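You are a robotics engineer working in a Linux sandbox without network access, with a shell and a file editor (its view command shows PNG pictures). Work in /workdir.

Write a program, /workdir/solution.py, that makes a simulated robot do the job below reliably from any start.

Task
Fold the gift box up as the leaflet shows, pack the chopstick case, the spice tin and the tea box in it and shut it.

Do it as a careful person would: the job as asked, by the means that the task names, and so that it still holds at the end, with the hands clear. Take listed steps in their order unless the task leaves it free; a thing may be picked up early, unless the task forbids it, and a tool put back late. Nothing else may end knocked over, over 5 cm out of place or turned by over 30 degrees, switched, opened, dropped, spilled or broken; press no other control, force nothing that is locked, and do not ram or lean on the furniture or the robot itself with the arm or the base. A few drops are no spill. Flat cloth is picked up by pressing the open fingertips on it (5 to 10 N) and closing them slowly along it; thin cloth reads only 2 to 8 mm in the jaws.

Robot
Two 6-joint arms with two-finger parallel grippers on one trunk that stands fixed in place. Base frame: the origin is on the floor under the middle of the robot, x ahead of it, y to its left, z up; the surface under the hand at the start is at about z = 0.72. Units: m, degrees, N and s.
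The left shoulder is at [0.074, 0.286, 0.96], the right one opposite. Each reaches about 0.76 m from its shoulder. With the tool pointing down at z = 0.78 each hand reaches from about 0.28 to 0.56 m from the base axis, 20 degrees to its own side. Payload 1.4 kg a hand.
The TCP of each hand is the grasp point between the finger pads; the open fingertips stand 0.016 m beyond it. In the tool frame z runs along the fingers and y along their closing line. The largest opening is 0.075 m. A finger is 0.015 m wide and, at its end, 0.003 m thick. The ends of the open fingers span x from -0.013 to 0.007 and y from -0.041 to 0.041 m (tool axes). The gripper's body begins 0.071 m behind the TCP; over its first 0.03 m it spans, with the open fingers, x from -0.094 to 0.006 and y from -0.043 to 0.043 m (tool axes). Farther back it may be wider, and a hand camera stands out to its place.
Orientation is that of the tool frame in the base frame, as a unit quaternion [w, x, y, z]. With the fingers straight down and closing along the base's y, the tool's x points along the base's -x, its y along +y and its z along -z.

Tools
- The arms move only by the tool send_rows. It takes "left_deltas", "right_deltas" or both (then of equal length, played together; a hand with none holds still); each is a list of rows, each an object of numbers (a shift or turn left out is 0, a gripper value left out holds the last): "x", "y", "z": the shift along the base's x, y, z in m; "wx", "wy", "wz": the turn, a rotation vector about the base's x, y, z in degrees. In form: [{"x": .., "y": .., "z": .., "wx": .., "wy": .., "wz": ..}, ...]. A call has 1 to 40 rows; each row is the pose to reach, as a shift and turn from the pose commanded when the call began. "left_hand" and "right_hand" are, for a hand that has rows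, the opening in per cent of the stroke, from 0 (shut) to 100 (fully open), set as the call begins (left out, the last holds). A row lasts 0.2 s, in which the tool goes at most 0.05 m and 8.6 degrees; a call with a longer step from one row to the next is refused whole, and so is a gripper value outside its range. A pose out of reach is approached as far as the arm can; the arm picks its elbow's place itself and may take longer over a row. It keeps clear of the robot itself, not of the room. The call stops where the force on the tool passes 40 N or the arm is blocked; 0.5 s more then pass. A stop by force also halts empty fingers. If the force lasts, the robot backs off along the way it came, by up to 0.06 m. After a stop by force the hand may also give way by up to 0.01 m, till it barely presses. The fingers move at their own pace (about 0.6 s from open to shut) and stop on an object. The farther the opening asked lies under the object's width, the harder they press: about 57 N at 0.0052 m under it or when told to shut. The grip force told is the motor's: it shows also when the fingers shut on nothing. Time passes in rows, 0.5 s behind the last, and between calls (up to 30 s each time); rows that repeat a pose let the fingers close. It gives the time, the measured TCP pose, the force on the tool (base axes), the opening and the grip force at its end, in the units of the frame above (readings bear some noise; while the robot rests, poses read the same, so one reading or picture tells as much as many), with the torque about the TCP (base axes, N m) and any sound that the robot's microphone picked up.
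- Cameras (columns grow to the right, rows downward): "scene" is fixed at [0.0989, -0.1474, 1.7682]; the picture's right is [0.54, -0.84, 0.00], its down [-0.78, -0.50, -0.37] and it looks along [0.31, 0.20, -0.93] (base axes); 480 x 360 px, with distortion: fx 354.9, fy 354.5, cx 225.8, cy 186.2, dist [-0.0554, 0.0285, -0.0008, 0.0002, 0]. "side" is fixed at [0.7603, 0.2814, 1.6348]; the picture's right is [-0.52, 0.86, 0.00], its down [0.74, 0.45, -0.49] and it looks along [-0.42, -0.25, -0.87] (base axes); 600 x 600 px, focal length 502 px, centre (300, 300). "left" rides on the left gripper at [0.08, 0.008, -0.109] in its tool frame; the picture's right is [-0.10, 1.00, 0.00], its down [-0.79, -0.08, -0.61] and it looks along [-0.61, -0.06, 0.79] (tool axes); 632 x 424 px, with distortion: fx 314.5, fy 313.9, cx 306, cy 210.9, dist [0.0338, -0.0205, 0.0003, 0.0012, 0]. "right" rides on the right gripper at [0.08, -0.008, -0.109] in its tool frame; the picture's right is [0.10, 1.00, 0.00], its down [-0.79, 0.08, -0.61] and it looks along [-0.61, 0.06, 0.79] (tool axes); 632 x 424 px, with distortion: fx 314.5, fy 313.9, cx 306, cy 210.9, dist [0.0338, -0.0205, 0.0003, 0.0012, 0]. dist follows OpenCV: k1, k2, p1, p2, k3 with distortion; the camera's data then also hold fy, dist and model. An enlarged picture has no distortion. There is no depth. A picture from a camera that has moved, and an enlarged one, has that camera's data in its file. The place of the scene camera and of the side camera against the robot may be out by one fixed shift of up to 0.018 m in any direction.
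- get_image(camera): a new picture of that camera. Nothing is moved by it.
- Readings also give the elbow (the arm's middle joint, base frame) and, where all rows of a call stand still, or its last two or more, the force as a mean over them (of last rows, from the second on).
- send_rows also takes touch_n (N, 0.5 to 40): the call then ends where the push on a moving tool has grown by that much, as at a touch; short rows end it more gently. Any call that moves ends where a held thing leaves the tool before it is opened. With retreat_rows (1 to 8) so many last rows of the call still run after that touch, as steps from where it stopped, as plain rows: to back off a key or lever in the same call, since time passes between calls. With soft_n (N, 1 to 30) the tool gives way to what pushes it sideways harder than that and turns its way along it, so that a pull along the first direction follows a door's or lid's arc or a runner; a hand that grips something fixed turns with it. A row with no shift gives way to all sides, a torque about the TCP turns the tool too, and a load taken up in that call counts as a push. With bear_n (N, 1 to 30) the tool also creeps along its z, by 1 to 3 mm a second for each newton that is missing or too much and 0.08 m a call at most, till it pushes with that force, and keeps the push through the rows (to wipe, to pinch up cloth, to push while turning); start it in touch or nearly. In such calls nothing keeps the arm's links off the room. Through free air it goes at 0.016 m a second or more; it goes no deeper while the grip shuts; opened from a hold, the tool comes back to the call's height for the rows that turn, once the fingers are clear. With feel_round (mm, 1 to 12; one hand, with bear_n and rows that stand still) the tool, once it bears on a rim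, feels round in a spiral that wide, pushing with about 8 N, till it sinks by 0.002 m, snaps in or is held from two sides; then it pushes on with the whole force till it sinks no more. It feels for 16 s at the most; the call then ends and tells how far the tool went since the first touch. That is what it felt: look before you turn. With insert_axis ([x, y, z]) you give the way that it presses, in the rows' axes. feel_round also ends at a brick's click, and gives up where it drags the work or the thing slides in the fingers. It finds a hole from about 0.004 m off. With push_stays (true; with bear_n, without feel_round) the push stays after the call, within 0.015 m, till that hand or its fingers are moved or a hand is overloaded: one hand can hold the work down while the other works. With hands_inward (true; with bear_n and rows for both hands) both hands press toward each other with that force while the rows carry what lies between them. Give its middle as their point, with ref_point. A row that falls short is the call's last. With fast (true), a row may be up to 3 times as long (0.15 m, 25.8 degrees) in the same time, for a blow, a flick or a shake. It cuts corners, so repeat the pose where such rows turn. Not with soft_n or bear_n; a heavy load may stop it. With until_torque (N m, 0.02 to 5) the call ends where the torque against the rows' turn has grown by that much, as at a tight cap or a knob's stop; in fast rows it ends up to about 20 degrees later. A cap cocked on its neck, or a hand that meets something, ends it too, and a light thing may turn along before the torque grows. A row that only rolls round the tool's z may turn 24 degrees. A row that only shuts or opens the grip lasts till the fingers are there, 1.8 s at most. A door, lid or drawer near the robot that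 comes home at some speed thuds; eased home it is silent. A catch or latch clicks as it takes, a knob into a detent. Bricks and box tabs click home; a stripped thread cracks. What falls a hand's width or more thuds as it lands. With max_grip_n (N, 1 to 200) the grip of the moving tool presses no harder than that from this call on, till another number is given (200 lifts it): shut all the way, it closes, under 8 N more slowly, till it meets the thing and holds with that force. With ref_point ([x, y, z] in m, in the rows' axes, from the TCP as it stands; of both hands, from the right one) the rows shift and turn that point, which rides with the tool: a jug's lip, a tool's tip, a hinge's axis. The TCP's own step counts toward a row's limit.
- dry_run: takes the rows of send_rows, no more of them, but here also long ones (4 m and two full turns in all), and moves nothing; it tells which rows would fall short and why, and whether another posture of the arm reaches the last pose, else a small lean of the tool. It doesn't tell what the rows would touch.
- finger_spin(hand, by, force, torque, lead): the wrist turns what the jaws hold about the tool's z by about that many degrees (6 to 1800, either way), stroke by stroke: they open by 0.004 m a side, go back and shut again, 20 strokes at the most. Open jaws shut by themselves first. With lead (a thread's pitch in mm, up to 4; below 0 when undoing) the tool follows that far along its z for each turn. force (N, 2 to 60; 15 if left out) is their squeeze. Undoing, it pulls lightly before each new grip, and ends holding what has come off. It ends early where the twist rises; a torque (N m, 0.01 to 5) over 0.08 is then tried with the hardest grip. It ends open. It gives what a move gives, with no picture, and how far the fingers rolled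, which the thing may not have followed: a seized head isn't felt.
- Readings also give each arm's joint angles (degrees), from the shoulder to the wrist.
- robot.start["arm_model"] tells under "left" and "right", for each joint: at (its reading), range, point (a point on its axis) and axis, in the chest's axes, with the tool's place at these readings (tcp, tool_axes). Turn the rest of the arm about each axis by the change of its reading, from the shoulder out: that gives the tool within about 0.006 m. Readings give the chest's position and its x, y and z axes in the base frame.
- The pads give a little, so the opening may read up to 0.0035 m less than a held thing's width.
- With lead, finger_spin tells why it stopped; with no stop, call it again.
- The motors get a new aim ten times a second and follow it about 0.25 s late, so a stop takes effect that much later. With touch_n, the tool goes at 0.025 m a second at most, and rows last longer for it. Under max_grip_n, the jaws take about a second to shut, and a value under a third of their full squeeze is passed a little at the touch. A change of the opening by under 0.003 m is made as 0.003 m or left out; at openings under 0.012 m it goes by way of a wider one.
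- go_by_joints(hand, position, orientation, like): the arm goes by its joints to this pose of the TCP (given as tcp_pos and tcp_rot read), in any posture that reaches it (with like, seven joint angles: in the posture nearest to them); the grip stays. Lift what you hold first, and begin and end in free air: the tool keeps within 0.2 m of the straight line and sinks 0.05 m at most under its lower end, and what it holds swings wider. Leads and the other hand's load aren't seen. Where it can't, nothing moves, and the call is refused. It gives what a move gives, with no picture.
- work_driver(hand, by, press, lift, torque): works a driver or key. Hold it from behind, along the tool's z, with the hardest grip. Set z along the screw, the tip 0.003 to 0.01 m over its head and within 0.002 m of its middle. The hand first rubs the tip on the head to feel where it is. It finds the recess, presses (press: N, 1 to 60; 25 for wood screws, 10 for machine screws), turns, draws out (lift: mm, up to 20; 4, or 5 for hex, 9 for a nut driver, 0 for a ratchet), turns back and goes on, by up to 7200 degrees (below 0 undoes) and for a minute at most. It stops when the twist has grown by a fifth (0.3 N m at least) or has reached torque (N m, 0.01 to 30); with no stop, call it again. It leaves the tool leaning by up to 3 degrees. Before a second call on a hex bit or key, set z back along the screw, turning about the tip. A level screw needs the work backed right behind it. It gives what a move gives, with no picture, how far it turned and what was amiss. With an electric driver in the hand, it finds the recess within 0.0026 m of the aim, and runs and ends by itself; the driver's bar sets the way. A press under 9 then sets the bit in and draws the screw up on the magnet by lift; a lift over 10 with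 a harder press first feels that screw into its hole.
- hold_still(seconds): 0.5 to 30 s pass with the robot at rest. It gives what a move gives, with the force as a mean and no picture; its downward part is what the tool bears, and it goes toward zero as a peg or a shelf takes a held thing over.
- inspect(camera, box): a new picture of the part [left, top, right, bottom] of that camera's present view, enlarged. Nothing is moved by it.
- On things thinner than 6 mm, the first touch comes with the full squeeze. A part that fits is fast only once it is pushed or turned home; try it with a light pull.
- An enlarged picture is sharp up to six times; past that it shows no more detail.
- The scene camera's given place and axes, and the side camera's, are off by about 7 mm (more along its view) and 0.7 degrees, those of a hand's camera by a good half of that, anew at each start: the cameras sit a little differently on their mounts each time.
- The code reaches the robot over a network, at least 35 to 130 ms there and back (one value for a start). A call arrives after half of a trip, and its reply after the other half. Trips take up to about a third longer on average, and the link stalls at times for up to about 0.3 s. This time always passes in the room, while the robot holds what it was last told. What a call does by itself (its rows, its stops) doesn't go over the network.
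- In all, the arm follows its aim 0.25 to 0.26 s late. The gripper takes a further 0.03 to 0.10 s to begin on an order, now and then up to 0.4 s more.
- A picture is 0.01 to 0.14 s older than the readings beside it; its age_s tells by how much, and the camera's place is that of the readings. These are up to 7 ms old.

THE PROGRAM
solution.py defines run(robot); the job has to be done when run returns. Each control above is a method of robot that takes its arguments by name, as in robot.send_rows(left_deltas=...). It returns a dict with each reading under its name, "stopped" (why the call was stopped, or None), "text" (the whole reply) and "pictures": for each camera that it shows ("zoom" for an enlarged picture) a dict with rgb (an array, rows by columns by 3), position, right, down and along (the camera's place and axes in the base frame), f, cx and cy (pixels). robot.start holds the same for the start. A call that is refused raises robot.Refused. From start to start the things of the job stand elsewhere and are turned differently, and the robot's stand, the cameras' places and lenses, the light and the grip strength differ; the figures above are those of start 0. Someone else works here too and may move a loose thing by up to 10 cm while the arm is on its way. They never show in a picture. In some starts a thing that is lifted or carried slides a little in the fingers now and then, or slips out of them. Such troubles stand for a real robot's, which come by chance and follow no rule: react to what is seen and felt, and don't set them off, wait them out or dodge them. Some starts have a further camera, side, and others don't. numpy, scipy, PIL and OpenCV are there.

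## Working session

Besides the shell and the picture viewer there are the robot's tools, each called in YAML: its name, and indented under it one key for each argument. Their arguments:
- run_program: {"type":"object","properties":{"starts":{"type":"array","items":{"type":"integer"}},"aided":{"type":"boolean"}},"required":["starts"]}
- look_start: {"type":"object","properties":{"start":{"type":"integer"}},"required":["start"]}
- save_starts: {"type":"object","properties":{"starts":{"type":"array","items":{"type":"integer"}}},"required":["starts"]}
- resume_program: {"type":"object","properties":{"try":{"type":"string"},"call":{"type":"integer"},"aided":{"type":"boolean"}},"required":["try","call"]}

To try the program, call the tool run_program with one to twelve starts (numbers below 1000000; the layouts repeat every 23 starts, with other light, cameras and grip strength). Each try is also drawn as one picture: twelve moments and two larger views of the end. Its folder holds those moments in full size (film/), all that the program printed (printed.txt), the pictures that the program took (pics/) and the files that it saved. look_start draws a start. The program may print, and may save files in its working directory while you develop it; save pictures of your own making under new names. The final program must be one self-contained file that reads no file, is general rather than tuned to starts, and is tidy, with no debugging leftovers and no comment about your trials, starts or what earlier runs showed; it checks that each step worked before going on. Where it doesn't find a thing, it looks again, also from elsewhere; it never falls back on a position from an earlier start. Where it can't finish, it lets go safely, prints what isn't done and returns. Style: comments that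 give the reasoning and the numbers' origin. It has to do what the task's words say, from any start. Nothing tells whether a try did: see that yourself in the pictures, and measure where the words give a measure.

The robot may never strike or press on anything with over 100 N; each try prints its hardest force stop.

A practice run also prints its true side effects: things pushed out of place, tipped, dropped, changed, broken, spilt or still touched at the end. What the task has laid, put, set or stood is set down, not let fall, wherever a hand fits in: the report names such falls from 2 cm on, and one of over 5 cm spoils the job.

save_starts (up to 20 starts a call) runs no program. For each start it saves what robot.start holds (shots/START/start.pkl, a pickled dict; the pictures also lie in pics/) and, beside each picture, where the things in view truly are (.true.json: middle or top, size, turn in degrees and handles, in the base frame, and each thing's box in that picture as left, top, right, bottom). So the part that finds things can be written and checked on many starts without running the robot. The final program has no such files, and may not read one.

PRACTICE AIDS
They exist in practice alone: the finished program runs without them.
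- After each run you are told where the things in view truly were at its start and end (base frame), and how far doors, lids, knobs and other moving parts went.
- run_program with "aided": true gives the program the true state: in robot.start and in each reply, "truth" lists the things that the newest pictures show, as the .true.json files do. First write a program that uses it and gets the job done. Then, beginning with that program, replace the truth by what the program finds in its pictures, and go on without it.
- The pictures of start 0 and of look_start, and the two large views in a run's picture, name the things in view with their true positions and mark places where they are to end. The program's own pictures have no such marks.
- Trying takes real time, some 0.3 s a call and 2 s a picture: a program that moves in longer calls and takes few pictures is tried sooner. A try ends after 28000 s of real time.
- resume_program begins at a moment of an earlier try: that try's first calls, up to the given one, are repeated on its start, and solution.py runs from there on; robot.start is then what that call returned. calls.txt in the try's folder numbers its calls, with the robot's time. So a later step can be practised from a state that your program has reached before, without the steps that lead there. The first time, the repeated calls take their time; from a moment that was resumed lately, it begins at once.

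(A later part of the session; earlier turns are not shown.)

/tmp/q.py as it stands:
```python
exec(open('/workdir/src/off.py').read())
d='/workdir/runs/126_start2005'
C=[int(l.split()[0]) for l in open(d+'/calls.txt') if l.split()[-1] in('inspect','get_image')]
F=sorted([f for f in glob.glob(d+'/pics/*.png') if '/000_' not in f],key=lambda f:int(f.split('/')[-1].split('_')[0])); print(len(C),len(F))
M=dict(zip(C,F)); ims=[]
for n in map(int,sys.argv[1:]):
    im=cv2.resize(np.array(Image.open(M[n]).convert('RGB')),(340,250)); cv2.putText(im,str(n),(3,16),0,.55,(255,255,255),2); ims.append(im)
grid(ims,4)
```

```bash
cd /workdir && cat src/g_job.py
```

```text
# --------------------------------------------------------------------------------------- the flat box and its end walls

class Creaser(Packer):
    """Lays the flat box between the hands and folds up its front and back wall.

    Let go at once, a crease keeps .44 of its fold; held for some seconds, .55. It begins to yield at 14 degrees, and
    from there on resists with about 0.08 N m. The card holds on the table with .45 of the force that presses it down,
    and on a fingertip with .65.
    """

    def at(self, p, lean, camera, pad=(0,)):
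        """The hand's pose with its fingertips, or the point pad of their frame, at p in the box's frame.

        The fingers point down, but by lean toward the box's x and y, and the hand's camera is on the side given.
        """
        z = rotm(np.cross(vec(*lean), UP)) @ -UP
        return self.box.T @ pose(mm(*p), axes(z, vec(*camera))) @ pose(-mm(*pad))

    def push(self, *force):
        """A vector of the box's frame in the common one."""
        return self.box.T[:3, :3] @ vec(*force)

    def expect(self, angles):
        """Note how panels should stand now, for keeping clear of them and as the next look's first guess."""
        self.box = self.box.posed(angles=angles)

    def require(self, least, *panels):
        for panel in panels:
            if self.box.angle[panel] < least:
                raise Failed(f'the {panel} is folded by only {self.box.angle[panel]:.0f} degrees')

    def survey(self):
        """Find the things and calibrate the arms. An item that doesn't show yet is looked for again later."""
        self.find_blank()
        for name in GOODS:
            with contextlib.suppress(Failed):
                self.find(name)
        for a in self.both:
            self.calibrate(a)

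    @staticmethod
    def presser(a, p):
        """A hand that presses on p. It leans only where its reach needs that: pushed tip first, a leaning hand jams."""
        out = a.outward(p)
        lean = np.interp(norm(out), (.38, .5), (0, .3)) * unit(out) + (0, .1 * a.s, 0)
        return pose(p, axes(lean - UP, vec(0, -a.s)))

    def drag(self):
        """Slide the flat box to the site with its lid to one side, so that each hand has one end of it.

        Under one fingertip it would swivel, so both hands press on it, with 8 N each. Each takes the spot of the card
        whose track stays deepest in its reach; where there is none, the turn is split over several pulls.
        """
        self.clear()
        s = np.sign(self.box.T[1, 1])
        goal, flat = pose(self.site + mm(0, -35 * s), axes(UP, vec(s))), self.box.posed(np.eye(4))
        spots = table_grid(mm(0, 80, 2), (.2, .18), .02).reshape(-1, 3)
        for angle in range(0, 360, 45):  # keep the spots with 13 mm of flat card all round
            spots = spots[abs(flat.hit(UP, spots + .013 * vec(*cos_sin(angle)) - UP) - 1) < .002]
        for _ in range(8):
            self.study()
            now = self.box.T
            # Raising an edge shifts the box a little, which is no reason to drag it again.
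            if np.less(gap(now, goal), (.03, 9) if flat.angle['tuck flap'] > 14 else (.015, 5)).all():
                return
            here, there = (apply(T, mm(0, 45)) for T in (now, goal))  # the middle of the card's area
            spin = rotv(goal @ inv(now))
            for share in 1, .75, .5, .3, float(norm(there - here) < .015):
                stages = [pose((there - here) * t) @ turn(here, spin, share * t) @ now for t in np.linspace(0, 1, 7)]
                tracks, room = np.array([apply(T, spots) for T in stages]), {}
                for a in self.both:
                    # An upright hand works from .19 to .5 m before its base and up to .21 m toward the other arm.
                    out = a.outward(tracks)
                    room[a] = np.min([.21 - out[..., 1] * a.s, out[..., 0] - .19, .5 - norm(out, axis=2),
                                      tracks[..., 0] - self.bounds[0] - .03], (0, 1))
                if min(map(max, room.values())) > 0:
                    break
            paths = {}
            for a in self.both:
                track = tracks[:, room[a].argmax()]
                poses = [self.presser(a, p) for p in track]
                ways = np.gradient(track, axis=0)
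                forces = 8 * (.45 * ways / (norm(ways, axis=1, keepdims=True) + 3e-4) - UP)
                paths[a] = [(poses[0], -8 * UP), *zip(poses, forces), (poses[-1], -8 * UP), poses[-1],
                            raised(poses[-1], .04)]
                self.reach(a, raised(poses[0], .02), 0)
            log('drag', spin[2], share, *[spots[r.argmax()][:2] * 1e3 for r in room.values()])
            self.recheck()
            self.move({a: path[0][0] for a, path in paths.items()}, .04, rest=0)
            self.move(paths, .08)
            self.box = self.box.posed(stages[-1])
        raise Failed('the flat box does not follow the hands')

    def raise_edge(self, lifter, panel, x, hinge, length):
        """Bend an end panel up till it stays off the table. Its hinge lies at y = hinge; the hands work at x.

        No finger gets under flat card. So the lifter sets its shut fingers on the table 5 mm beyond the edge, and
        the holder slides the box against them. Pressed toward the hinge with some 13 N, the edge then goes up with
        the finger by friction, which leaves a good margin over the 3.5 N that it takes to break the crease.
        """
        holder, out, camera = self.arm[-lifter.s], vec(0, np.sign(hinge)), vec(-np.sign(self.box.T[1, 1]))

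        def finger(r, z):
            """It is tipped so that one corner of its round outer side is lowest, and meets the edge first."""
            return self.at(vec(x, hinge, z) + (r + 3) * out, 10 * out - 6 * camera, camera - .1 * out, (4,))

        def held(shift, z):
            """85 mm behind the hinge and leaning, the holder keeps clear of the other hand."""
            return self.at(vec(x, hinge, z) + (shift - 85) * out, 40 * out, camera)

        def force(outward, up):
            return self.push(*outward * out + up * UP)

        for press in 13, 13, 15, 11, 13:
            self.reach(holder, held(0, 15), 0)
            self.reach(lifter, finger(length + 5, 20), 0)
            self.recheck()
            foot, self.doubts = finger(length + 5, 0), [{panel: range(0, 71, 5)}]
            self.move({holder: [held(0, 2), (held(0, 2), force(0, -7))], lifter: [foot, (foot, force(0, -8))]}, .03)
            # The holder has to answer the lifter's whole push; 22 N down keep it from slipping on the card.
            self.move({holder: [(held(8, 2), force(7, -9)), (held(8, 2), force(press - 1, -22))]}, .015)
            self.move({lifter: [(foot, force(-press, up)) for up in (-8, -6, -4, -2, 0)]})
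            self.move({lifter: [(finger(length * c + 4, length * n + 1), force(-press * c, 2 - press * n))
                                for c, n in map(cos_sin, (*range(0, 24, 2), 33, 44, 55))]}, .03)
            say(self, 'lifted')
            self.move({holder: (held(8, 2), force(0, -10)), lifter: [lifter.wanted, finger(length + 15, length)]}, .06)
            self.rise(holder, .02)
            self.study()
            if self.box.angle[panel] > 14:
                return
        raise Failed(f'the {panel} slips off the finger')

    def edges(self):
        """Bring the box to the site and raise both its ends; the front wall is taken beside its thumb notch."""
        self.drag()
        s = np.sign(self.box.T[1, 1])
        if self.box.angle['tuck flap'] < 14:
            self.raise_edge(self.arm[-s], 'tuck flap', 0, 227.6, 55.2)
        if self.box.angle['front wall'] < 14:
            self.raise_edge(self.arm[s], 'front wall', 28 * s, -56, 61.6)

    def walls(self):
        """Fold the front and the back wall over to 145 degrees; beyond that their ears wedge on the flat sides.

        One hand pins the base while the other folds the front wall. That hand then stays on it and holds the box.
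        """
        if self.box.angle['back wall'] < 45:
            self.edges()
        s = np.sign(self.box.T[1, 1])
        front, back = self.arm[s], self.arm[-s]

        def finger(y, z, lean):
            return self.at((20 * s, y, z), (0, lean), (-s,), (-2,))

        def behind(w, r, angle, lean=45):
            """The fingertip under the front (w = -1) or back wall, r from its hinge, as it stands at this angle."""
            c, n = cos_sin(angle)
            return finger(w * (56 + r * c + 4 * n), r * n - 4 * c, -w * np.interp(angle, (95, 130), (lean, 36)))

        self.reach(back, finger(29, 15, -40), 0)
        self.reach(front, finger(-140, 40, 45), 0)
        self.recheck()
        self.doubts = [{'back wall': range(0, 101, 10), 'lid': range(-5, 66, 10)}, {'front wall': range(0, 81, 10)}]
        self.move({back: [finger(29, 2, -40), (finger(29, 2, -40), -10 * UP)]}, .03)
        self.move({front: [behind(-1, 80, 8), behind(-1, 52, 12)] + [behind(-1, 50, d) for d in range(25, 146, 20)]
                   + [(behind(-1, 50, 145), -7 * UP)]}, .08)
        self.rise(back, .072)
        if self.box.angle['tuck flap'] > 31:  # the finger would slip off so steep a flap: press it flatter
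            self.move({back: finger(205, 50, -20)})
            self.move({back: [finger(245, 38, -20), finger(270, 4, -20)]}, .06, rest=10)
        # Lifted by the tuck flap, the lid and the back wall rise as one, since the farthest crease bears the most.
        self.move({back: finger(310, 50, -55)})
        self.move({back: [behind(1, 250, 2.6, 55), behind(1, 202, 3, 55), behind(1, 196, 6, 55)]}, .08)
        self.move({back: [behind(1, 196, d) for d in range(15, 121, 15)]}, .12, rest=12)
        say(self, 'arc')
        # Now it stays high enough for the finger to go round to the wall itself, without brushing along the lid.
        self.move({back: [behind(1, 196, d) for d in range(105, 44, -15)] + [behind(1, 130, 25, 66)]})
        self.move({back: behind(1, 50, 42, 66)}, .08)
        say(self, 'low')
        self.move({back: [behind(1, 50, 55, 55)] + [(behind(1, 50, d), self.push(0, *cos_sin(d + 90)) * 3)
                                                    for d in range(70, 146, 15)] + [(behind(1, 50, 145), -7 * UP)],
                   front: [(front.wanted, self.push(0, force, -7)) for force in (0, 2, 3, 3, 3, 2, 1, 0)]}, .06)
        say(self, 'over')
        self.call('hold_still', seconds=12)  # a crease sets with a time constant of 3 s
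        for a, w, y in (back, 1, 180), (front, -1, -110):
            self.move({a: [behind(w, 50, d) for d in range(145, 84, -15)] + [finger(y, 65, -45 * w)]}, .08)
        self.expect({'front wall': 88, 'back wall': 78, 'lid': -4})
        self.study()
        self.require(65, 'front wall', 'back wall')


# --------------------------------------------------------------------------------------------------- the ears and sides

class Folder(Creaser):
    """Folds the ears in and rolls the side walls over them."""

    @property
    def stand(self):
        """The box's pose from here on: lid away from the robot, wholly on the table, and far enough out for the
        hands to lean toward the trunk."""
        return pose((max(self.bounds[0] + .08, self.home[0] + .405), *self.site[1:]), rotm(-90 * UP))

    def astride(self, p, pitch, lean=0):
        """A hand that closes along the box's x. Pitched by 34 degrees or more, its wrist's motor clears the lid."""
        return self.at(p, (lean,), (0, -1)) @ turn(vec(0), vec(0, 1), -pitch)

    def let_go(self, a):
        """Take the force off before opening, or the hand would drop as the jaws let go."""
        self.move({a: a.wanted})
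        self.set_jaws(a, .03)
        self.rise(a, .085)

    def shift(self, slack=1):
        """Bring the box to its stand, if it isn't there, by the front wall: with whichever grip gets the farthest."""
        goal = self.stand
        for _ in range(5):
            if np.less(gap(self.box.T, goal), (.015 * slack, 4 * slack)).all():
                return
            options, now = [], self.box.T
            for a in self.both:
                clearance = self.gauge(a, 0)
                for side in -1, 1:
                    grip, track = inv(now) @ self.at((25 * side, -56, 42), (0,), (side,)), []
                    for t in np.linspace(0, 1, 11):
                        B = blend(now, goal, t)
                        # The way ends at a joint's limit, where the arm would reach over the lid, or at the trunk.
                        if (a.room(B @ grip) < 8 or a.outward(B[:3, 3]) @ B[:3, 1] < 0
                                or clearance(a.solve(B @ grip)[0])[2] < 0):
                            break
                        track.append(B @ grip)
                        options.append((len(track), -abs(a.solve(track[0])[0] - a.q).max(), a, track, grip))
            if not options:
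                raise Failed('no hand can reach the front wall')
            *_, a, track, grip = max(options, key=lambda option: option[:2])
            self.park(self.arm[-a.s])
            self.reach(a, raised(track[0], .045), .045)
            self.recheck()
            self.move({a: track[0]}, .08)
            self.grip(a, 12)
            self.move({a: track}, .1, 30)
            say(self, 'shifted %s %d' % (a.hand, len(track)))
            self.let_go(a)
            self.box = self.box.posed(track[-1] @ inv(grip))
            self.study()
        raise Failed('the box does not follow the hand')

    def pinch_over(self, a, panel, hinge, attitude):
        """Fold the flap whose hinge lies at this point of an upright panel onto that panel's inside.

        One finger sweeps it round, 35 mm from the hinge, while the other passes behind the panel; 52 mm between them
        let that one clear the crease. Then the jaws close, so that the panel isn't pushed over. From 165 degrees,
        held for 2 s, the flap springs back to 90.
        """
        frame, holder = self.box.frames()[panel], self.arm[-a.s]

        def behind(angle, width, r=35, force=0):
            c, n = cos_sin(angle)
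            p = mm(*hinge) + mm(a.s * (r * c + 2 * n), 0, r * n - 2 * c - width / 2)
            return frame @ pose(p, attitude), force * frame[:3, :3] @ (-a.s * n, 0, max(c, 0))

        self.reach(a, behind(-22, 52, 70)[0], .052)
        self.move({a: [behind(-32, 52, 44), behind(0, 52, 38)]
                   + [behind(d, 52, force=2) for d in (25, 50, 75, 95, 115)]}, .06)
        say(self, 'round', at=(0, .05, .08))
        self.confirm(a, 12)
        self.move({holder: (holder.wanted, -8 * UP)}, rest=0)
        for d in 132, 148, 165:
            opening = 35 * cos_sin(d)[1] + 2
            self.move({a: behind(d, opening, force=2)}, .08, jaws={a: opening / 1e3}, squeeze=200, rest=10 * (d == 165))
        say(self, 'pinch', at=(0, .05, .08))
        self.move({a: behind(140, 28)}, .1, jaws={a: .028}, rest=0)
        self.move({a: [behind(115, 45), behind(90, 45), behind(50, 45, 50)]}, .08, jaws={a: .045})
< truncated lines 275-372 >
...roll(self, s, strip):
        """Raise a side wall's strip of three panels, and roll it over the ears till its end hangs in the box.

        The jaws open by 36 mm on the way: the outer finger then backs the outer wall while the inner one folds.
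        """
        a, holder = self.arm[s], self.arm[-s]

        def finger(x, z, lean, width=0, y=-3):
            """The inner fingertip at x from the box's middle."""
            return self.astride((x * s, y, z), 35 + y / 3, -lean * s) @ pose(mm(0, -s * width / 2))

        def behind(r, angle, width=0):
            """Under the straight strip, r from its foot."""
            c, n = cos_sin(angle)
            return finger(90.7 + r * c + 4 * n, r * n - 4 * c, 45, width)

        def over(angle, lean):
            """On the inner wall as it turns about the ears' top edge, with the force that its crease needs."""
            (c, n), r = cos_sin(angle), np.interp(angle, (60, 120), (24, 31))
            return finger(89 - r * n + 3 * c, 63 + r * c + 2 * n, lean, 36), 85 / r * self.push(-s * max(c, 0), 0, -n)

        level = holder.wanted
        if sum(self.box.angle[part] for part in strip) < 100:
            # The holder tips the box by 8 degrees, which lifts the strip enough for the finger to get under it.
            self.reach(a, behind(155, 8), 0)
            self.move({holder: (turn(apply(self.box.T, mm(-91 * s)), self.box.T[:3, 1], -8 * s) @ level, -4 * UP)},
                      spin=10)
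            self.move({a: behind(113, 8)}, .06)
            self.move({holder: (level, -12 * UP), a: behind(113, 12)}, spin=10)
            self.move({a: [behind(113, 20), behind(113, 30), behind(113, 40)]}, .06)
            self.move({a: behind(113, 45, 36)}, jaws={a: .036}, squeeze=200, rest=2)
            say(self, 'under')
            self.move({a: [behind(*m, 36) for m in ((108, 60), (94, 75), (87, 85), (86, 92))]}, .08)
            approach = [over(25, 45)]
        else:  # it is half rolled already
            self.move({holder: (level, -12 * UP)})
            self.reach(a, finger(138, 64, 45, 36), .036)
            approach = [finger(115, 66, 45, 36), finger(88, 74, 45, 36)]
        say(self, 'up')
        self.move({a: approach + [over(45, 45), over(65, 42), over(80, 33)]}, .03)
        say(self, 'open')
        self.confirm(a, 15)
        self.move({a: [over(98, 22), over(115, 14)]}, .03, rest=0)
        self.move({a: (finger(61, 38, 14, 30, 10), -UP)}, .03, jaws={a: .03}, squeeze=200)
        say(self, 'in')
        self.confirm(a, 18)

    def lock(self, s):
        """Squeeze the rolled wall together, and work its two tabs into their slots till both have clicked.

        Squeezing alone leaves the tabs standing on the base. Leaning the shut jaws toward the box's middle drags the
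        inner wall down, for which the fingertips have to begin some 14 mm above the base.
        """
        a = self.arm[s]
        self.move({a: (self.astride((78 * s, 10, 14), 38, 3 * s), -.5 * UP)}, .04)
        say(self, 'narrow', cam='side', size=.5, at=(0, -.03, .08))
        self.confirm(a, 15)
        self.move({a: self.astride((89 * s, 10, 14), 38, 6 * s)}, .03, jaws={a: 0}, squeeze=30, rest=6)
        say(self, 'shut', cam='side', size=.5, at=(0, -.03, .08))
        self.confirm(a, 21)
        T, pivot, axis = self.astride((88.4 * s, 12, 8), 38), apply(self.box.T, mm(85 * s, 0, 35)), self.push(0, -s)
        for lean, squeeze in (9, 25), (12, 25), (15, 25), (18, 25), (0, 25), (12, 32), (17, 32):
            if self.heard.count('click') < 2:
                torque = .055 * squeeze * axis * bool(lean)  # leaning pries the jaws apart over the wall's height
                self.move({a: (turn(pivot, axis, lean) @ T, -15 * UP, torque)}, spin=15, jaws={a: 0}, squeeze=squeeze,
                          rest=3)
                say(self, 'pry', cam='side', size=.5, at=(0, -.03, .08))
                self.confirm(a, 25)
        self.move({a: [(T, -15 * UP), T]}, spin=15)
        if self.heard.count('click') < 2:
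            raise Failed('the tabs have not clicked')

    def side(self, s):
        """Make one side wall."""
        if s in self.locked:
            return
        a, holder = self.arm[s], self.arm[-s]
        strip = [f'{SIDE[s]} {part}' for part in ('outer wall', 'wall top', 'inner wall')]
        self.clamp(s)
        self.doubts = [] if self.locked else [{'back wall': range(50, 91, 5)}]
        self.doubts.append({part: range(0, 91, step) for part, step in zip(strip, (15, 30, 45))})
        self.roll(s, strip)
        self.let_go(holder)  # the box has to be free to follow the squeeze, or the arms would strain against each other
        self.park(holder)
        self.expect(dict.fromkeys(strip, 90))
        self.lock(s)
        self.locked.add(s)
        self.heard, self.doubts = [], []
        self.expect(dict.fromkeys([name for end in ENDS for name in (f'{end} wall', f'{SIDE[s]} {end} ear')], 90))
        with contextlib.suppress(Failed):  # while the box is in the hand, put it back on its stand
            self.locate()
            self.move({a: self.stand @ inv(self.box.T) @ a.tip}, .05)
        self.let_go(a)
        self.study()


# -------------------------------------------------------------------------------------------------------------- the lid

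class Closer(Folder):
    """Folds the lid's wings and tuck flap, and shuts it."""

    def stray(self):
        """An item that lies where the tuck flap will come down, 7 mm along the front wall, or a wing; if any does."""
        views = self.peer()
        for name in reversed(self.PLACES):
            self.spot(self.items[name], views, .03)
            item = self.items[name]
            x, y, _ = apply(inv(self.box.T) @ item.T, item.corners[0]).T * 1e3
            log('corners', x, y)
            if y.min() < -48 or abs(x).max() > 77:
                return item
            for view in views:  # it hides those under it
                view.hide(apply(item.T, item.spine), [item.width / 2 + .003] * len(item.spine))
        return None

    def tidy(self):
        """Put stray items back in their places. They are gripped: drawn under a fingertip they'd take the box along."""
        a = self.arm[1]
        for item in itertools.islice(iter(self.stray, None), 4):
            now, place = inv(self.box.T) @ item.T, self.PLACES[item.name][0]
            x, y = now[:2, 3] * 1e3
            if item.name == 'chopstick case':
                T = self.at((x, y, 28), (0, 15), (a.s,))
            else:  # at y = -24 the leaning fingers just fit between the case and the front wall
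                x -= (y + 24) * np.clip(now[0, 0] / now[1, 0], -1, 1)
                T = self.astride((x, -24, 12), 25)
            end = pose(self.push(place[0] - x, place[1] - y) / 1e3) @ T
            self.reach(a, raised(T, .06), item.width + .012)
            self.recheck()
            self.move({a: T}, .04)
            say(self, 'on it')
            self.confirm(a, 12)
            self.grip(a, 12)
            self.move({a: [raised(T, .002), raised(end, .002), end]}, .03)
            say(self, 'back')
            self.set_jaws(a, item.width + .008, rest=3)
            self.rise(a, .085)
            self.study()

    def on_tuck(self, a, back=0, angles=()):
        """A grip on the tuck flap's corner, or so far short of it, as it is or with these angles of lid and flap."""
        frame = self.box.posed(angles=zip(('lid', 'tuck flap'), angles)).frames()['tuck flap']
        return frame @ pose(mm(48 * a.s, 262, CARD / 2), axes((-.8 * a.s, -.6, 0), vec(0, 1))) @ pose(-back * UP)

    def hold_tuck(self, a, squeeze):
        self.shift(1 if a.room(self.on_tuck(a)) > 5 else .5)
        self.reach(a, self.on_tuck(a, .05), .05)
        self.recheck()
        self.move({a: [self.on_tuck(a, .05), self.on_tuck(a)]}, .08)
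        self.grip(a, squeeze)

    def wing(self, s):
        """Fold a wing to 83 degrees or more, from where it passes inside the side wall.

        The other hand presses down on the tuck flap. It sets the lid upright first, or the box would slide away.
        """
        a, holder, wing = self.arm[s], self.arm[-s], f'{SIDE[s]} lid wing'
        if self.box.angle[wing] >= 83:
            return
        self.hold_tuck(holder, 20)
        self.doubts, lid = [{wing: range(-10, 121, 5)}], self.box.angle['lid']
        self.expect({'lid': 0})
        self.move({holder: [self.on_tuck(holder), (self.on_tuck(holder), -8 * UP)]}, .06)
        self.pinch_over(a, 'lid', (82.6 * s, 178), axes((-.94 * s, -.34, 0), vec(0, -1)))
        self.expect({wing: 90, 'lid': lid})
        self.move({holder: [holder.wanted, self.on_tuck(holder)]}, .06)
        self.set_jaws(holder, .04)
        self.move({holder: self.on_tuck(holder, .05)}, .1)
        self.study()
        self.require(83, wing)

    def tuck(self):
        """Twist the tuck flap to 105 degrees for 8 s. It springs back to 55, where a finger can press it from above,
        and keeps enough spring to hold the shut lid against the front wall."""
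        a = self.arm[1]
        self.hold_tuck(a, 45)
        lid, tuck = self.box.angle['lid'], self.box.angle['tuck flap']
        path = [self.on_tuck(a, 0, angles) for angles in np.linspace((lid, tuck), (lid - 8, 105), 18)]
        path = [(T, -4 * UP) for T in itertools.takewhile(lambda T: a.room(T) > 3, path)]
        self.doubts = [{'lid': range(-20, 21, 4), 'tuck flap': range(15, 76, 10)}]
        self.move({a: path}, spin=25, rest=40)
        say(self, 'twist %d' % len(path), at=(0, 0, .1), size=.34)
        self.move({a: path[:9:-1] + [self.on_tuck(a, 0, (lid, 66))]}, spin=25)
        self.set_jaws(a, .024)
        self.move({a: a.wanted @ pose(-.06 * UP)}, .1)
        self.expect({'tuck flap': 55})
        self.study()
        self.require(40, 'tuck flap')

    def shut(self):
        """Shut the lid with one open hand astride the ridge between it and the tuck flap.

        The flap's edge passes inside the front wall only if it is folded by 106 to 135 degrees. So the front finger
        folds it to 115, and the rear finger carries the lid to 65 degrees, where the flap has entered. That finger
        then presses the lid home, and stays for the crease to set.
        """
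        a = self.arm[1]

        def touch(panel, r, angles, pitch, pad, force):
            """One fingertip on the panel, r beyond the ridge."""
            R = rotm(pitch * self.box.T[:3, 0]) @ self.at((0,), (-35,), (1,))[:3, :3]
            p = apply(self.box.posed(angles=zip(('lid', 'tuck flap'), angles)).frames()[panel], mm(0, 227.6 + r))
            return pose(p, R) @ pose(-mm(2, pad)), -force * UP

        def face(lid, tuck, width, force):
            return touch('tuck flap', 36, (lid, tuck), max(lid - 33, (100 - tuck) / 6, 0), width / 2 + 1, force)

        def top(lid, pitch, width, force):
            return touch('lid', -35, (lid,), pitch, -width / 2, force)

        def follow(width, *path, limit=16):
            """If a wing or the flap lands on a rim, the hand falls behind; it then backs out the way it came."""
            self.move({a: list(path)}, .04, 20, jaws={a: width / 1e3}, squeeze=10)
            say(self, 'close', at=(0, 0, .1), cam='side', size=.34)
            trail.extend(T for T, _ in path)
            if gap(a.tip, a.wanted)[0] > limit / 1e3:
                self.move({a: trail[::-1]}, .06, jaws={a: .06})
                raise Failed('the lid has jammed')

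        if self.box.angle['lid'] < 25:
            for s in SIDE:  # a jam may have bent a wing out again
                self.wing(s)
            self.shift(3 if self.box.angle['lid'] > 0 else 1)
        tilt, fold = self.box.angle['lid'], self.box.angle['tuck flap']
        self.reach(a, (face(tilt, fold - 25, 56, 0) if tilt < 70 else top(60, 0, 48, 0))[0], .056)
        self.recheck()
        self.doubts = [{'lid': range(-10, 91, 5), 'tuck flap': (60, 75, 90)}]
        self.doubts += [{f'{side} lid wing': range(50, 111, 10)} for side in SIDE.values()]
        trail = [a.wanted]
        if tilt < 70:
            ridge = min(tilt + 4, 45)
            follow(56, *(face(*m) for m in np.linspace((tilt, fold, 56, 0), (ridge, 112, 56, 2), 8)))
            follow(47, face(ridge, 113, 47, 1.5))
            for part in np.split(np.r_[ridge, ridge + 1, np.linspace(ridge + 2, 65, 9)], (6, 8)):
                follow(38, *(face(angle, 115, 38, 1.5) for angle in part))
            follow(38, top(70, 20, 38, 2), top(74, 0, 38, 2), limit=22)
        self.expect({'lid': 90, 'tuck flap': 90})
        follow(48, top(80, 0, 48, 3), top(86, 0, 48, 4), top(92, 0, 48, 6), limit=22)
        self.call('hold_still', seconds=10)
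        ajar = apply(inv(self.box.T), a.tip[:3, 3])[2] - .063  # the fingertip tells that better than a view from above
        self.move({a: [a.wanted, raised(a.wanted, .05)]}, .05)
        self.study()
        if ajar > .006:
            raise Failed(f'the lid stays {ajar * 1e3:.0f} mm over the rim')
        self.require(84, 'lid')


# -------------------------------------------------------------------------------------------------------------- the job

class Job(Closer):
    """Takes a step again when it has failed."""

    def withdraw(self):
        """Let go safely and park, first the hand that moved last, while the other still holds the box.

        A load is set down where it was taken, and never let fall from more than 4 cm. As any of these moves may be
        stopped in its turn, they are repeated.
        """
        anyway = contextlib.suppress(Failed)
        for _ in range(4):
            for a in sorted(self.both, key=lambda arm: arm not in self.moving):
                if a.parked:
                    continue
                with anyway:
                    self.move({a: a.tip})
                    if a.laden:
                        self.put(a, a.source, .025)
                if a.laden and a.tip[2, 3] > TABLE + .04:
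                    continue
                a.load = None
                with anyway:
                    self.set_jaws(a, STROKE if a.width > .0005 else .012, rest=6)
                with anyway:
                    self.move({a: raised(a.wanted, .03) @ pose(-.03 * UP)}, .08)
                    self.rise(a, max(.13, a.wanted[2, 3] - TABLE))
            for a in self.both:
                with anyway:
                    self.park(a)

    def attempt(self, step, *arguments):
        """Up to seven goes at a step, each from the state in which the box is then seen. Tells whether one worked."""
        for count in range(7):
            try:
                if count and step != self.survey:
                    self.study()
                step(*arguments)
                return True
            except (Failed, ValueError, cv2.error) as reason:  # a picture that shows nothing can trip the numerics
                print(f'{step.__name__}: {reason}')
                self.withdraw()
        return False
```

```bash
cd /workdir && cat src/h_run.py; python3 /tmp/q.py 274 276 280 301 303 311 319 321; sed -n 255,335p runs/126_start2005/calls.txt
```

```text
def run(robot):
    job = Job(robot)
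    steps = [('find the things', job.survey),
             ('raise the ends of the flat box', job.edges),
             ('fold up the front and the back wall', job.walls),
             *((f'fold in the {SIDE[s]} ears', job.ears, s) for s in (-1, 1)),
             *((f'roll in the {SIDE[s]} side wall', job.side, s) for s in (1, -1)),
             *((f'pack the {name}', job.pack, name) for name in job.PLACES),
             ('clear the way for the flaps', job.tidy),
             *((f'fold the {SIDE[s]} wing', job.wing, s) for s in (1, -1)),
             ('fold the tuck flap', job.tuck),
             ('shut the lid', job.shut)]
    try:
        while steps and job.attempt(*steps[0][1:]):
            del steps[0]
    finally:
        job.withdraw()
        print('Not done: ' + '; '.join(step[0] for step in steps) if steps else 'The box is folded, packed and shut.')
189 189
255 562.4 s inspect
256 565.6 s send_rows
257 569.4 s send_rows
258 570.6 s send_rows
259 571.9 s send_rows
260 573.2 s send_rows
261 575.9 s send_rows
262 577.2 s send_rows
263 578.8 s send_rows
264 580.5 s send_rows
265 585.7 s send_rows
266 590.9 s send_rows
267 591.0 s inspect
268 596.2 s send_rows
269 596.3 s get_image
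270 601.3 s send_rows
271 606.4 s send_rows
272 606.5 s get_image
273 611.6 s send_rows
274 612.2 s inspect
275 619.9 s send_rows
276 620.0 s inspect
277 621.6 s send_rows
278 622.8 s send_rows
279 625.6 s send_rows
280 625.6 s inspect
281 631.2 s send_rows
282 634.8 s send_rows
283 636.1 s send_rows
284 636.9 s send_rows
285 637.7 s send_rows
286 639.2 s send_rows
287 640.6 s send_rows
288 641.6 s send_rows
289 643.6 s send_rows
290 645.1 s send_rows
291 646.7 s send_rows
292 652.2 s send_rows
293 657.6 s send_rows
294 657.6 s inspect
295 662.1 s send_rows
296 662.2 s get_image
297 666.7 s send_rows
298 671.7 s send_rows
299 671.8 s get_image
300 676.5 s send_rows
301 677.2 s inspect
302 684.0 s send_rows
303 684.1 s inspect
304 684.3 s inspect
305 684.3 s get_image
306 685.9 s send_rows
307 687.1 s send_rows
308 687.9 s send_rows
309 695.2 s send_rows
310 695.3 s inspect
311 695.4 s inspect
312 695.6 s inspect
313 699.6 s send_rows
314 699.7 s get_image
315 704.0 s send_rows
316 709.7 s send_rows
317 709.8 s get_image
318 715.7 s send_rows
319 716.4 s inspect
320 721.8 s send_rows
321 721.9 s inspect
322 723.6 s send_rows
323 725.5 s send_rows
324 727.2 s send_rows
325 728.6 s send_rows
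326 733.7 s send_rows
327 733.8 s inspect
328 738.8 s send_rows
329 738.8 s inspect
330 740.4 s send_rows
331 741.6 s send_rows
332 742.7 s send_rows
333 743.9 s send_rows
334 745.1 s send_rows
335 748.0 s send_rows
```

View /workdir/dev/t.png

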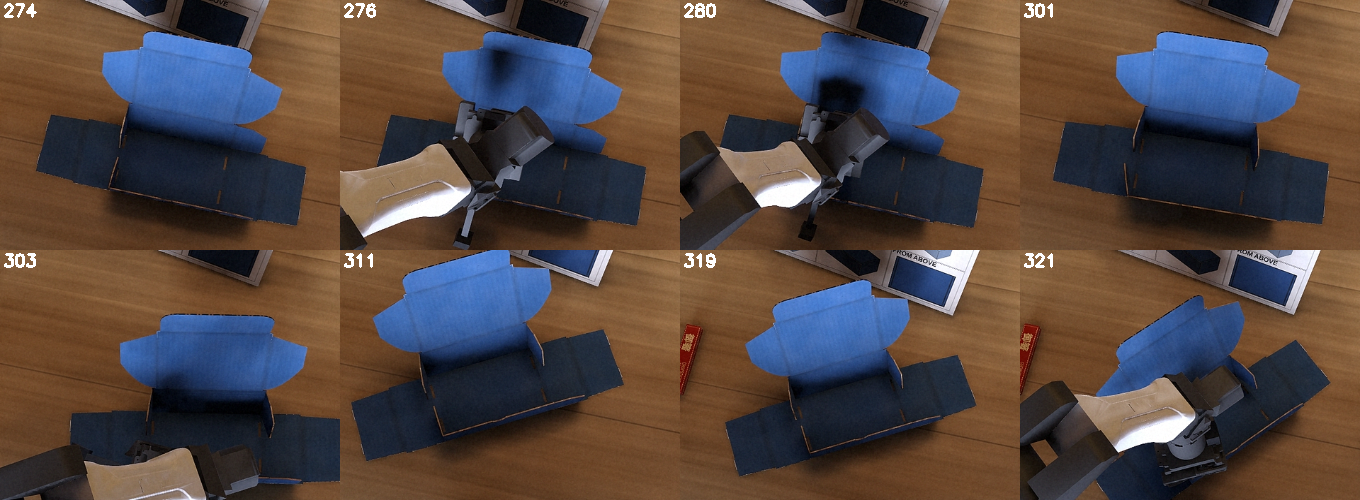

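```bash
cd /workdir && sed -n 272,376p src/g_job.py; ls runs/126_start2005; cat src/mk src/fin src/f
```

```text
        say(self, 'pinch', at=(0, .05, .08))
        self.move({a: behind(140, 28)}, .1, jaws={a: .028}, rest=0)
        self.move({a: [behind(115, 45), behind(90, 45), behind(50, 45, 50)]}, .08, jaws={a: .045})

    def back_ear(self, a):
        """Push a back ear over to 160 degrees with shut fingers. The lid's wing above it leaves no room to pinch it,
        so the hand comes in low from the side, and swings toward the front as the ear goes round."""
        s, wall = a.s, self.box.frames()['back wall']

        def behind(angle, r=35):
            (c, n), t = cos_sin(angle), np.interp(angle, (40, 160), (0, 1))
            way = vec(*cos_sin(20 * t)) * (-s, 1, 0)
            return pose(apply(wall, mm(s * (88.4 + r * c + 4 * n), 90 - 18 * t, r * n - 5 * c - 3)),
                        rotm(self.push(10)) @ self.at((0,), (57 - 9 * t) * way, -way)[:3, :3])

        back = pose(self.push(0, .025))
        self.reach(a, back @ behind(0, 75), 0)
        self.move({a: [back @ behind(0, 41), behind(0, 39)] + [behind(d) for d in range(20, 81, 20)]}, .06)
        say(self, 'half')
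        self.confirm(a, 15)
        self.move({a: [behind(d) for d in range(100, 161, 20)]}, .08, rest=15)
        say(self, 'ear')
        self.move({a: [behind(135), behind(110), behind(85), behind(30, 90)]}, .08)

    def ears(self, s):
        """Fold in both ears of one side.

        The other hand stands on the base with open fingers and 20 N, so that the box can't spin. It stands close to
        the ear's wall as a backstop: if that wall leans in, the ear digs into the card under it.
        """
        a, holder = self.arm[s], self.arm[-s]
        front, back = (f'{SIDE[s]} {end} ear' for end in ENDS)

        def inside(y, z):
            return self.astride((-35 * s, y, z), 36)

        def hold(y):
            self.rise(holder, .014)
            self.move({holder: [inside(y, 11), inside(y, 4), (inside(y, 4), -20 * UP)]}, .03)
            self.locate()

        self.shift()
        self.reach(holder, inside(10, 75), .054)
        self.recheck()
        self.doubts = [{ear: range(-10, 121, 5)} for ear in (front, back)]
        self.move({holder: [inside(10, 75), inside(10, 14)]})
        if self.box.angle[back] < 78:
            hold(28)
            self.back_ear(a)
            self.expect({back: 88, 'back wall': min(self.box.angle['back wall'], 67)})  # that push bends the wall out
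        if self.box.angle[front] < 78:
            self.expect({'front wall': min(self.box.angle['front wall'], 82)})  # and so does the backstop
            hold(-12)
            self.pinch_over(a, 'front wall', (88.4 * s, -87), axes((-.8 * s, .6, 0), vec(0, 1)))
            self.expect({front: 90})
        self.rise(holder, .075)
        self.study()
        self.require(78, front, back)

    def clamp(self, s):
        """Have the other hand grip the box's far end, with the front and the back wall upright.

        While these lean out, their ears stand too high for a side wall to roll over them. So the free hand prods
        them upright, the back wall by the lid's wing, and the grip on both far ears keeps them so.
        """
        a, holder = self.arm[s], self.arm[-s]

        def end(z):
            return self.astride((-88.4 * s, 12, z), 36)

        def prod(x, y, z):
            return self.at((x * s, y, z), (-55 * s,), (s,))

        self.shift()
        self.reach(holder, end(78), .04)
        self.recheck()
        self.move({holder: [end(78), end(14)]}, .1)
        self.move({holder: [end(5), (end(3), -10 * UP)]}, .03, jaws={holder: .025})
        if -s in self.locked:  # a finished side holds the walls upright by itself
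            self.move({holder: end(7)})
            self.grip(holder, 45)
            self.locate()
            return
        self.reach(a, prod(66, -95, 40), 0)
        self.move({a: [prod(66, -60, 40), prod(66, -85, 40)]}, .05)
        wing = apply(self.box.posed(np.eye(4)).frames()['lid'], mm(0, 210)) * 1e3
        self.reach(a, prod(116, wing[1] + 25, 85))
        self.move({a: [prod(116, 115, 100), prod(116, 90, 100)]}, .06)
        say(self, 'prod', cam='side')
        # Pressing harder would drag the back wall past upright, and the wing would then block the side wall.
        self.move({holder: (end(4), -2 * UP)})
        self.grip(holder, 45)
        say(self, 'gripped', cam='side')
        self.move({a: [prod(116, 105, 100), prod(160, 105, 100)]})
        self.expect({'front wall': 87, 'back wall': 87})
        say(self, 'clamped')
        self.doubts = [{'back wall': range(50, 91, 5)}]
        self.resolve([self.zoom(self.box, .08)])
        self.require(78, 'back wall')

    def roll(self, s, strip):
        """Raise a side wall's strip of three panels, and roll it over the ears till its end hangs in the box.

        The jaws open by 36 mm on the way: the outer finger then backs the outer wall while the inner one folds.
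        """
calls.txt
film
film.png
pics
printed.txt
solution.py
#!/usr/bin/env python3
# mk [RUN_startN/cp_name] [last step] : writes x.py and builds.  env SHOW=a,b AID=1
import sys,os
A=lambda f,*x:'; '.join('g.%s(%s)'%(f,repr(v) if v else '') if os.environ.get('ONCE') else 'assert g.attempt(g.%s%s)'%(f,', %r'%v if v else '') for v in x or [0])
S=[('cal',A('survey')),('edges',A('edges')),('walls',A('walls')),('ears',A('ears',-1,1)),('side',A('side',1)),('sides',A('side',-1)),('pack',A('pack','spice tin','tea box','chopstick case')),('tidy',A('tidy')),('wings',A('wing',1,-1)),('tuck',A('tuck')),('shut',A('shut'))]
specs=[x.split('/') for x in sys.argv[1:] if '/' in x]; last=([x for x in sys.argv[1:] if '/' not in x] or ['shut'])[0]; specs=[(x+[last])[:3] for x in specs]
L=['SHOW = %r'%os.environ.get('SHOW','').split(','),'STEPS = %r'%S,'@guarded','def run(robot):','    g, first, last = '+('resume(robot, %r)'%specs if specs else 'fresh(robot), None, %r'%last),'    N = [None] + [n for n, _ in STEPS]','    for n, c in STEPS[N.index(first):N.index(last)]: exec(c); checkpoint(g, n)']
open('/workdir/src/x.py','w').write(os.environ.get('PRE','')+'\n'+'\n'.join(L)+'\n'); os.system('/workdir/src/b')
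#!/usr/bin/env python3
# builds the clean final solution.py
import glob,re,ast
parts=[''.join(l for l in open(f) if not l.strip().startswith(('say(','log(','checkpoint('))).strip('\n') for f in sorted(glob.glob('/workdir/src/[a-h]_*.py'))]
s='\n\n\n'.join(parts)+'\n'; ast.parse(s); open('/workdir/solution.py','w').write(s)
print(s.count('\n'),'lines; longest',max(map(len,s.split('\n'))))
#!/usr/bin/env python3
# dry run of the built solution.py on a kinematic stand-in with blank pictures: catches typos and unreachable poses
import os,sys; os.makedirs(D:='/tmp/f'+(sys.argv[1:] or ['4'])[0],exist_ok=True); os.chdir(D)
if os.path.exists('out.txt'): os.remove('out.txt')
exec(open('/workdir/solution.py').read())
class Fake:
    class Refused(Exception): pass
    start = pickle.load(open('/workdir/shots/%s/start.pkl' % (sys.argv[1:] or [4])[0], 'rb'))
    def send_rows(s, **k): return dict(stopped=None, text='left_ heard: click, click')
    def get_image(s, camera, box=None): return dict(text='', pictures={'zoom': s.start['pictures'][camera]})
    inspect = get_image
@wrap(Rig, 'play')
def _(g, inner, rows, o):
    inner(g, rows, o)
    for a in rows:
        a.q = a.goal.copy()
        if a.hand + '_hand' in o: a.width = o[a.hand + '_hand'] * .00075
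def fit(views, thing, *a, _fit=fit, **k):
    T = [v.T for v in views]; n = len(_fit(views, thing, *a, **k).information)
    for v, t in zip(views, T): v.T = t
    t = thing.posed(); t.points = 200; t.share = .9; t.information = np.eye(n) * 1e8; return t
def search(views, thing, half, *a, _s=search, **k):
    r = _s(views, thing, half, *a, **k); return r if half[0] > .2 else (thing, .8)
if os.path.exists('/workdir/src/fake.py'): exec(open('/workdir/src/fake.py').read())
t0 = time.time(); run(Fake())
builtins.print(*open('out.txt').read().splitlines()[-1:], 'cpu %.0f' % (time.time() - t0), D)
```

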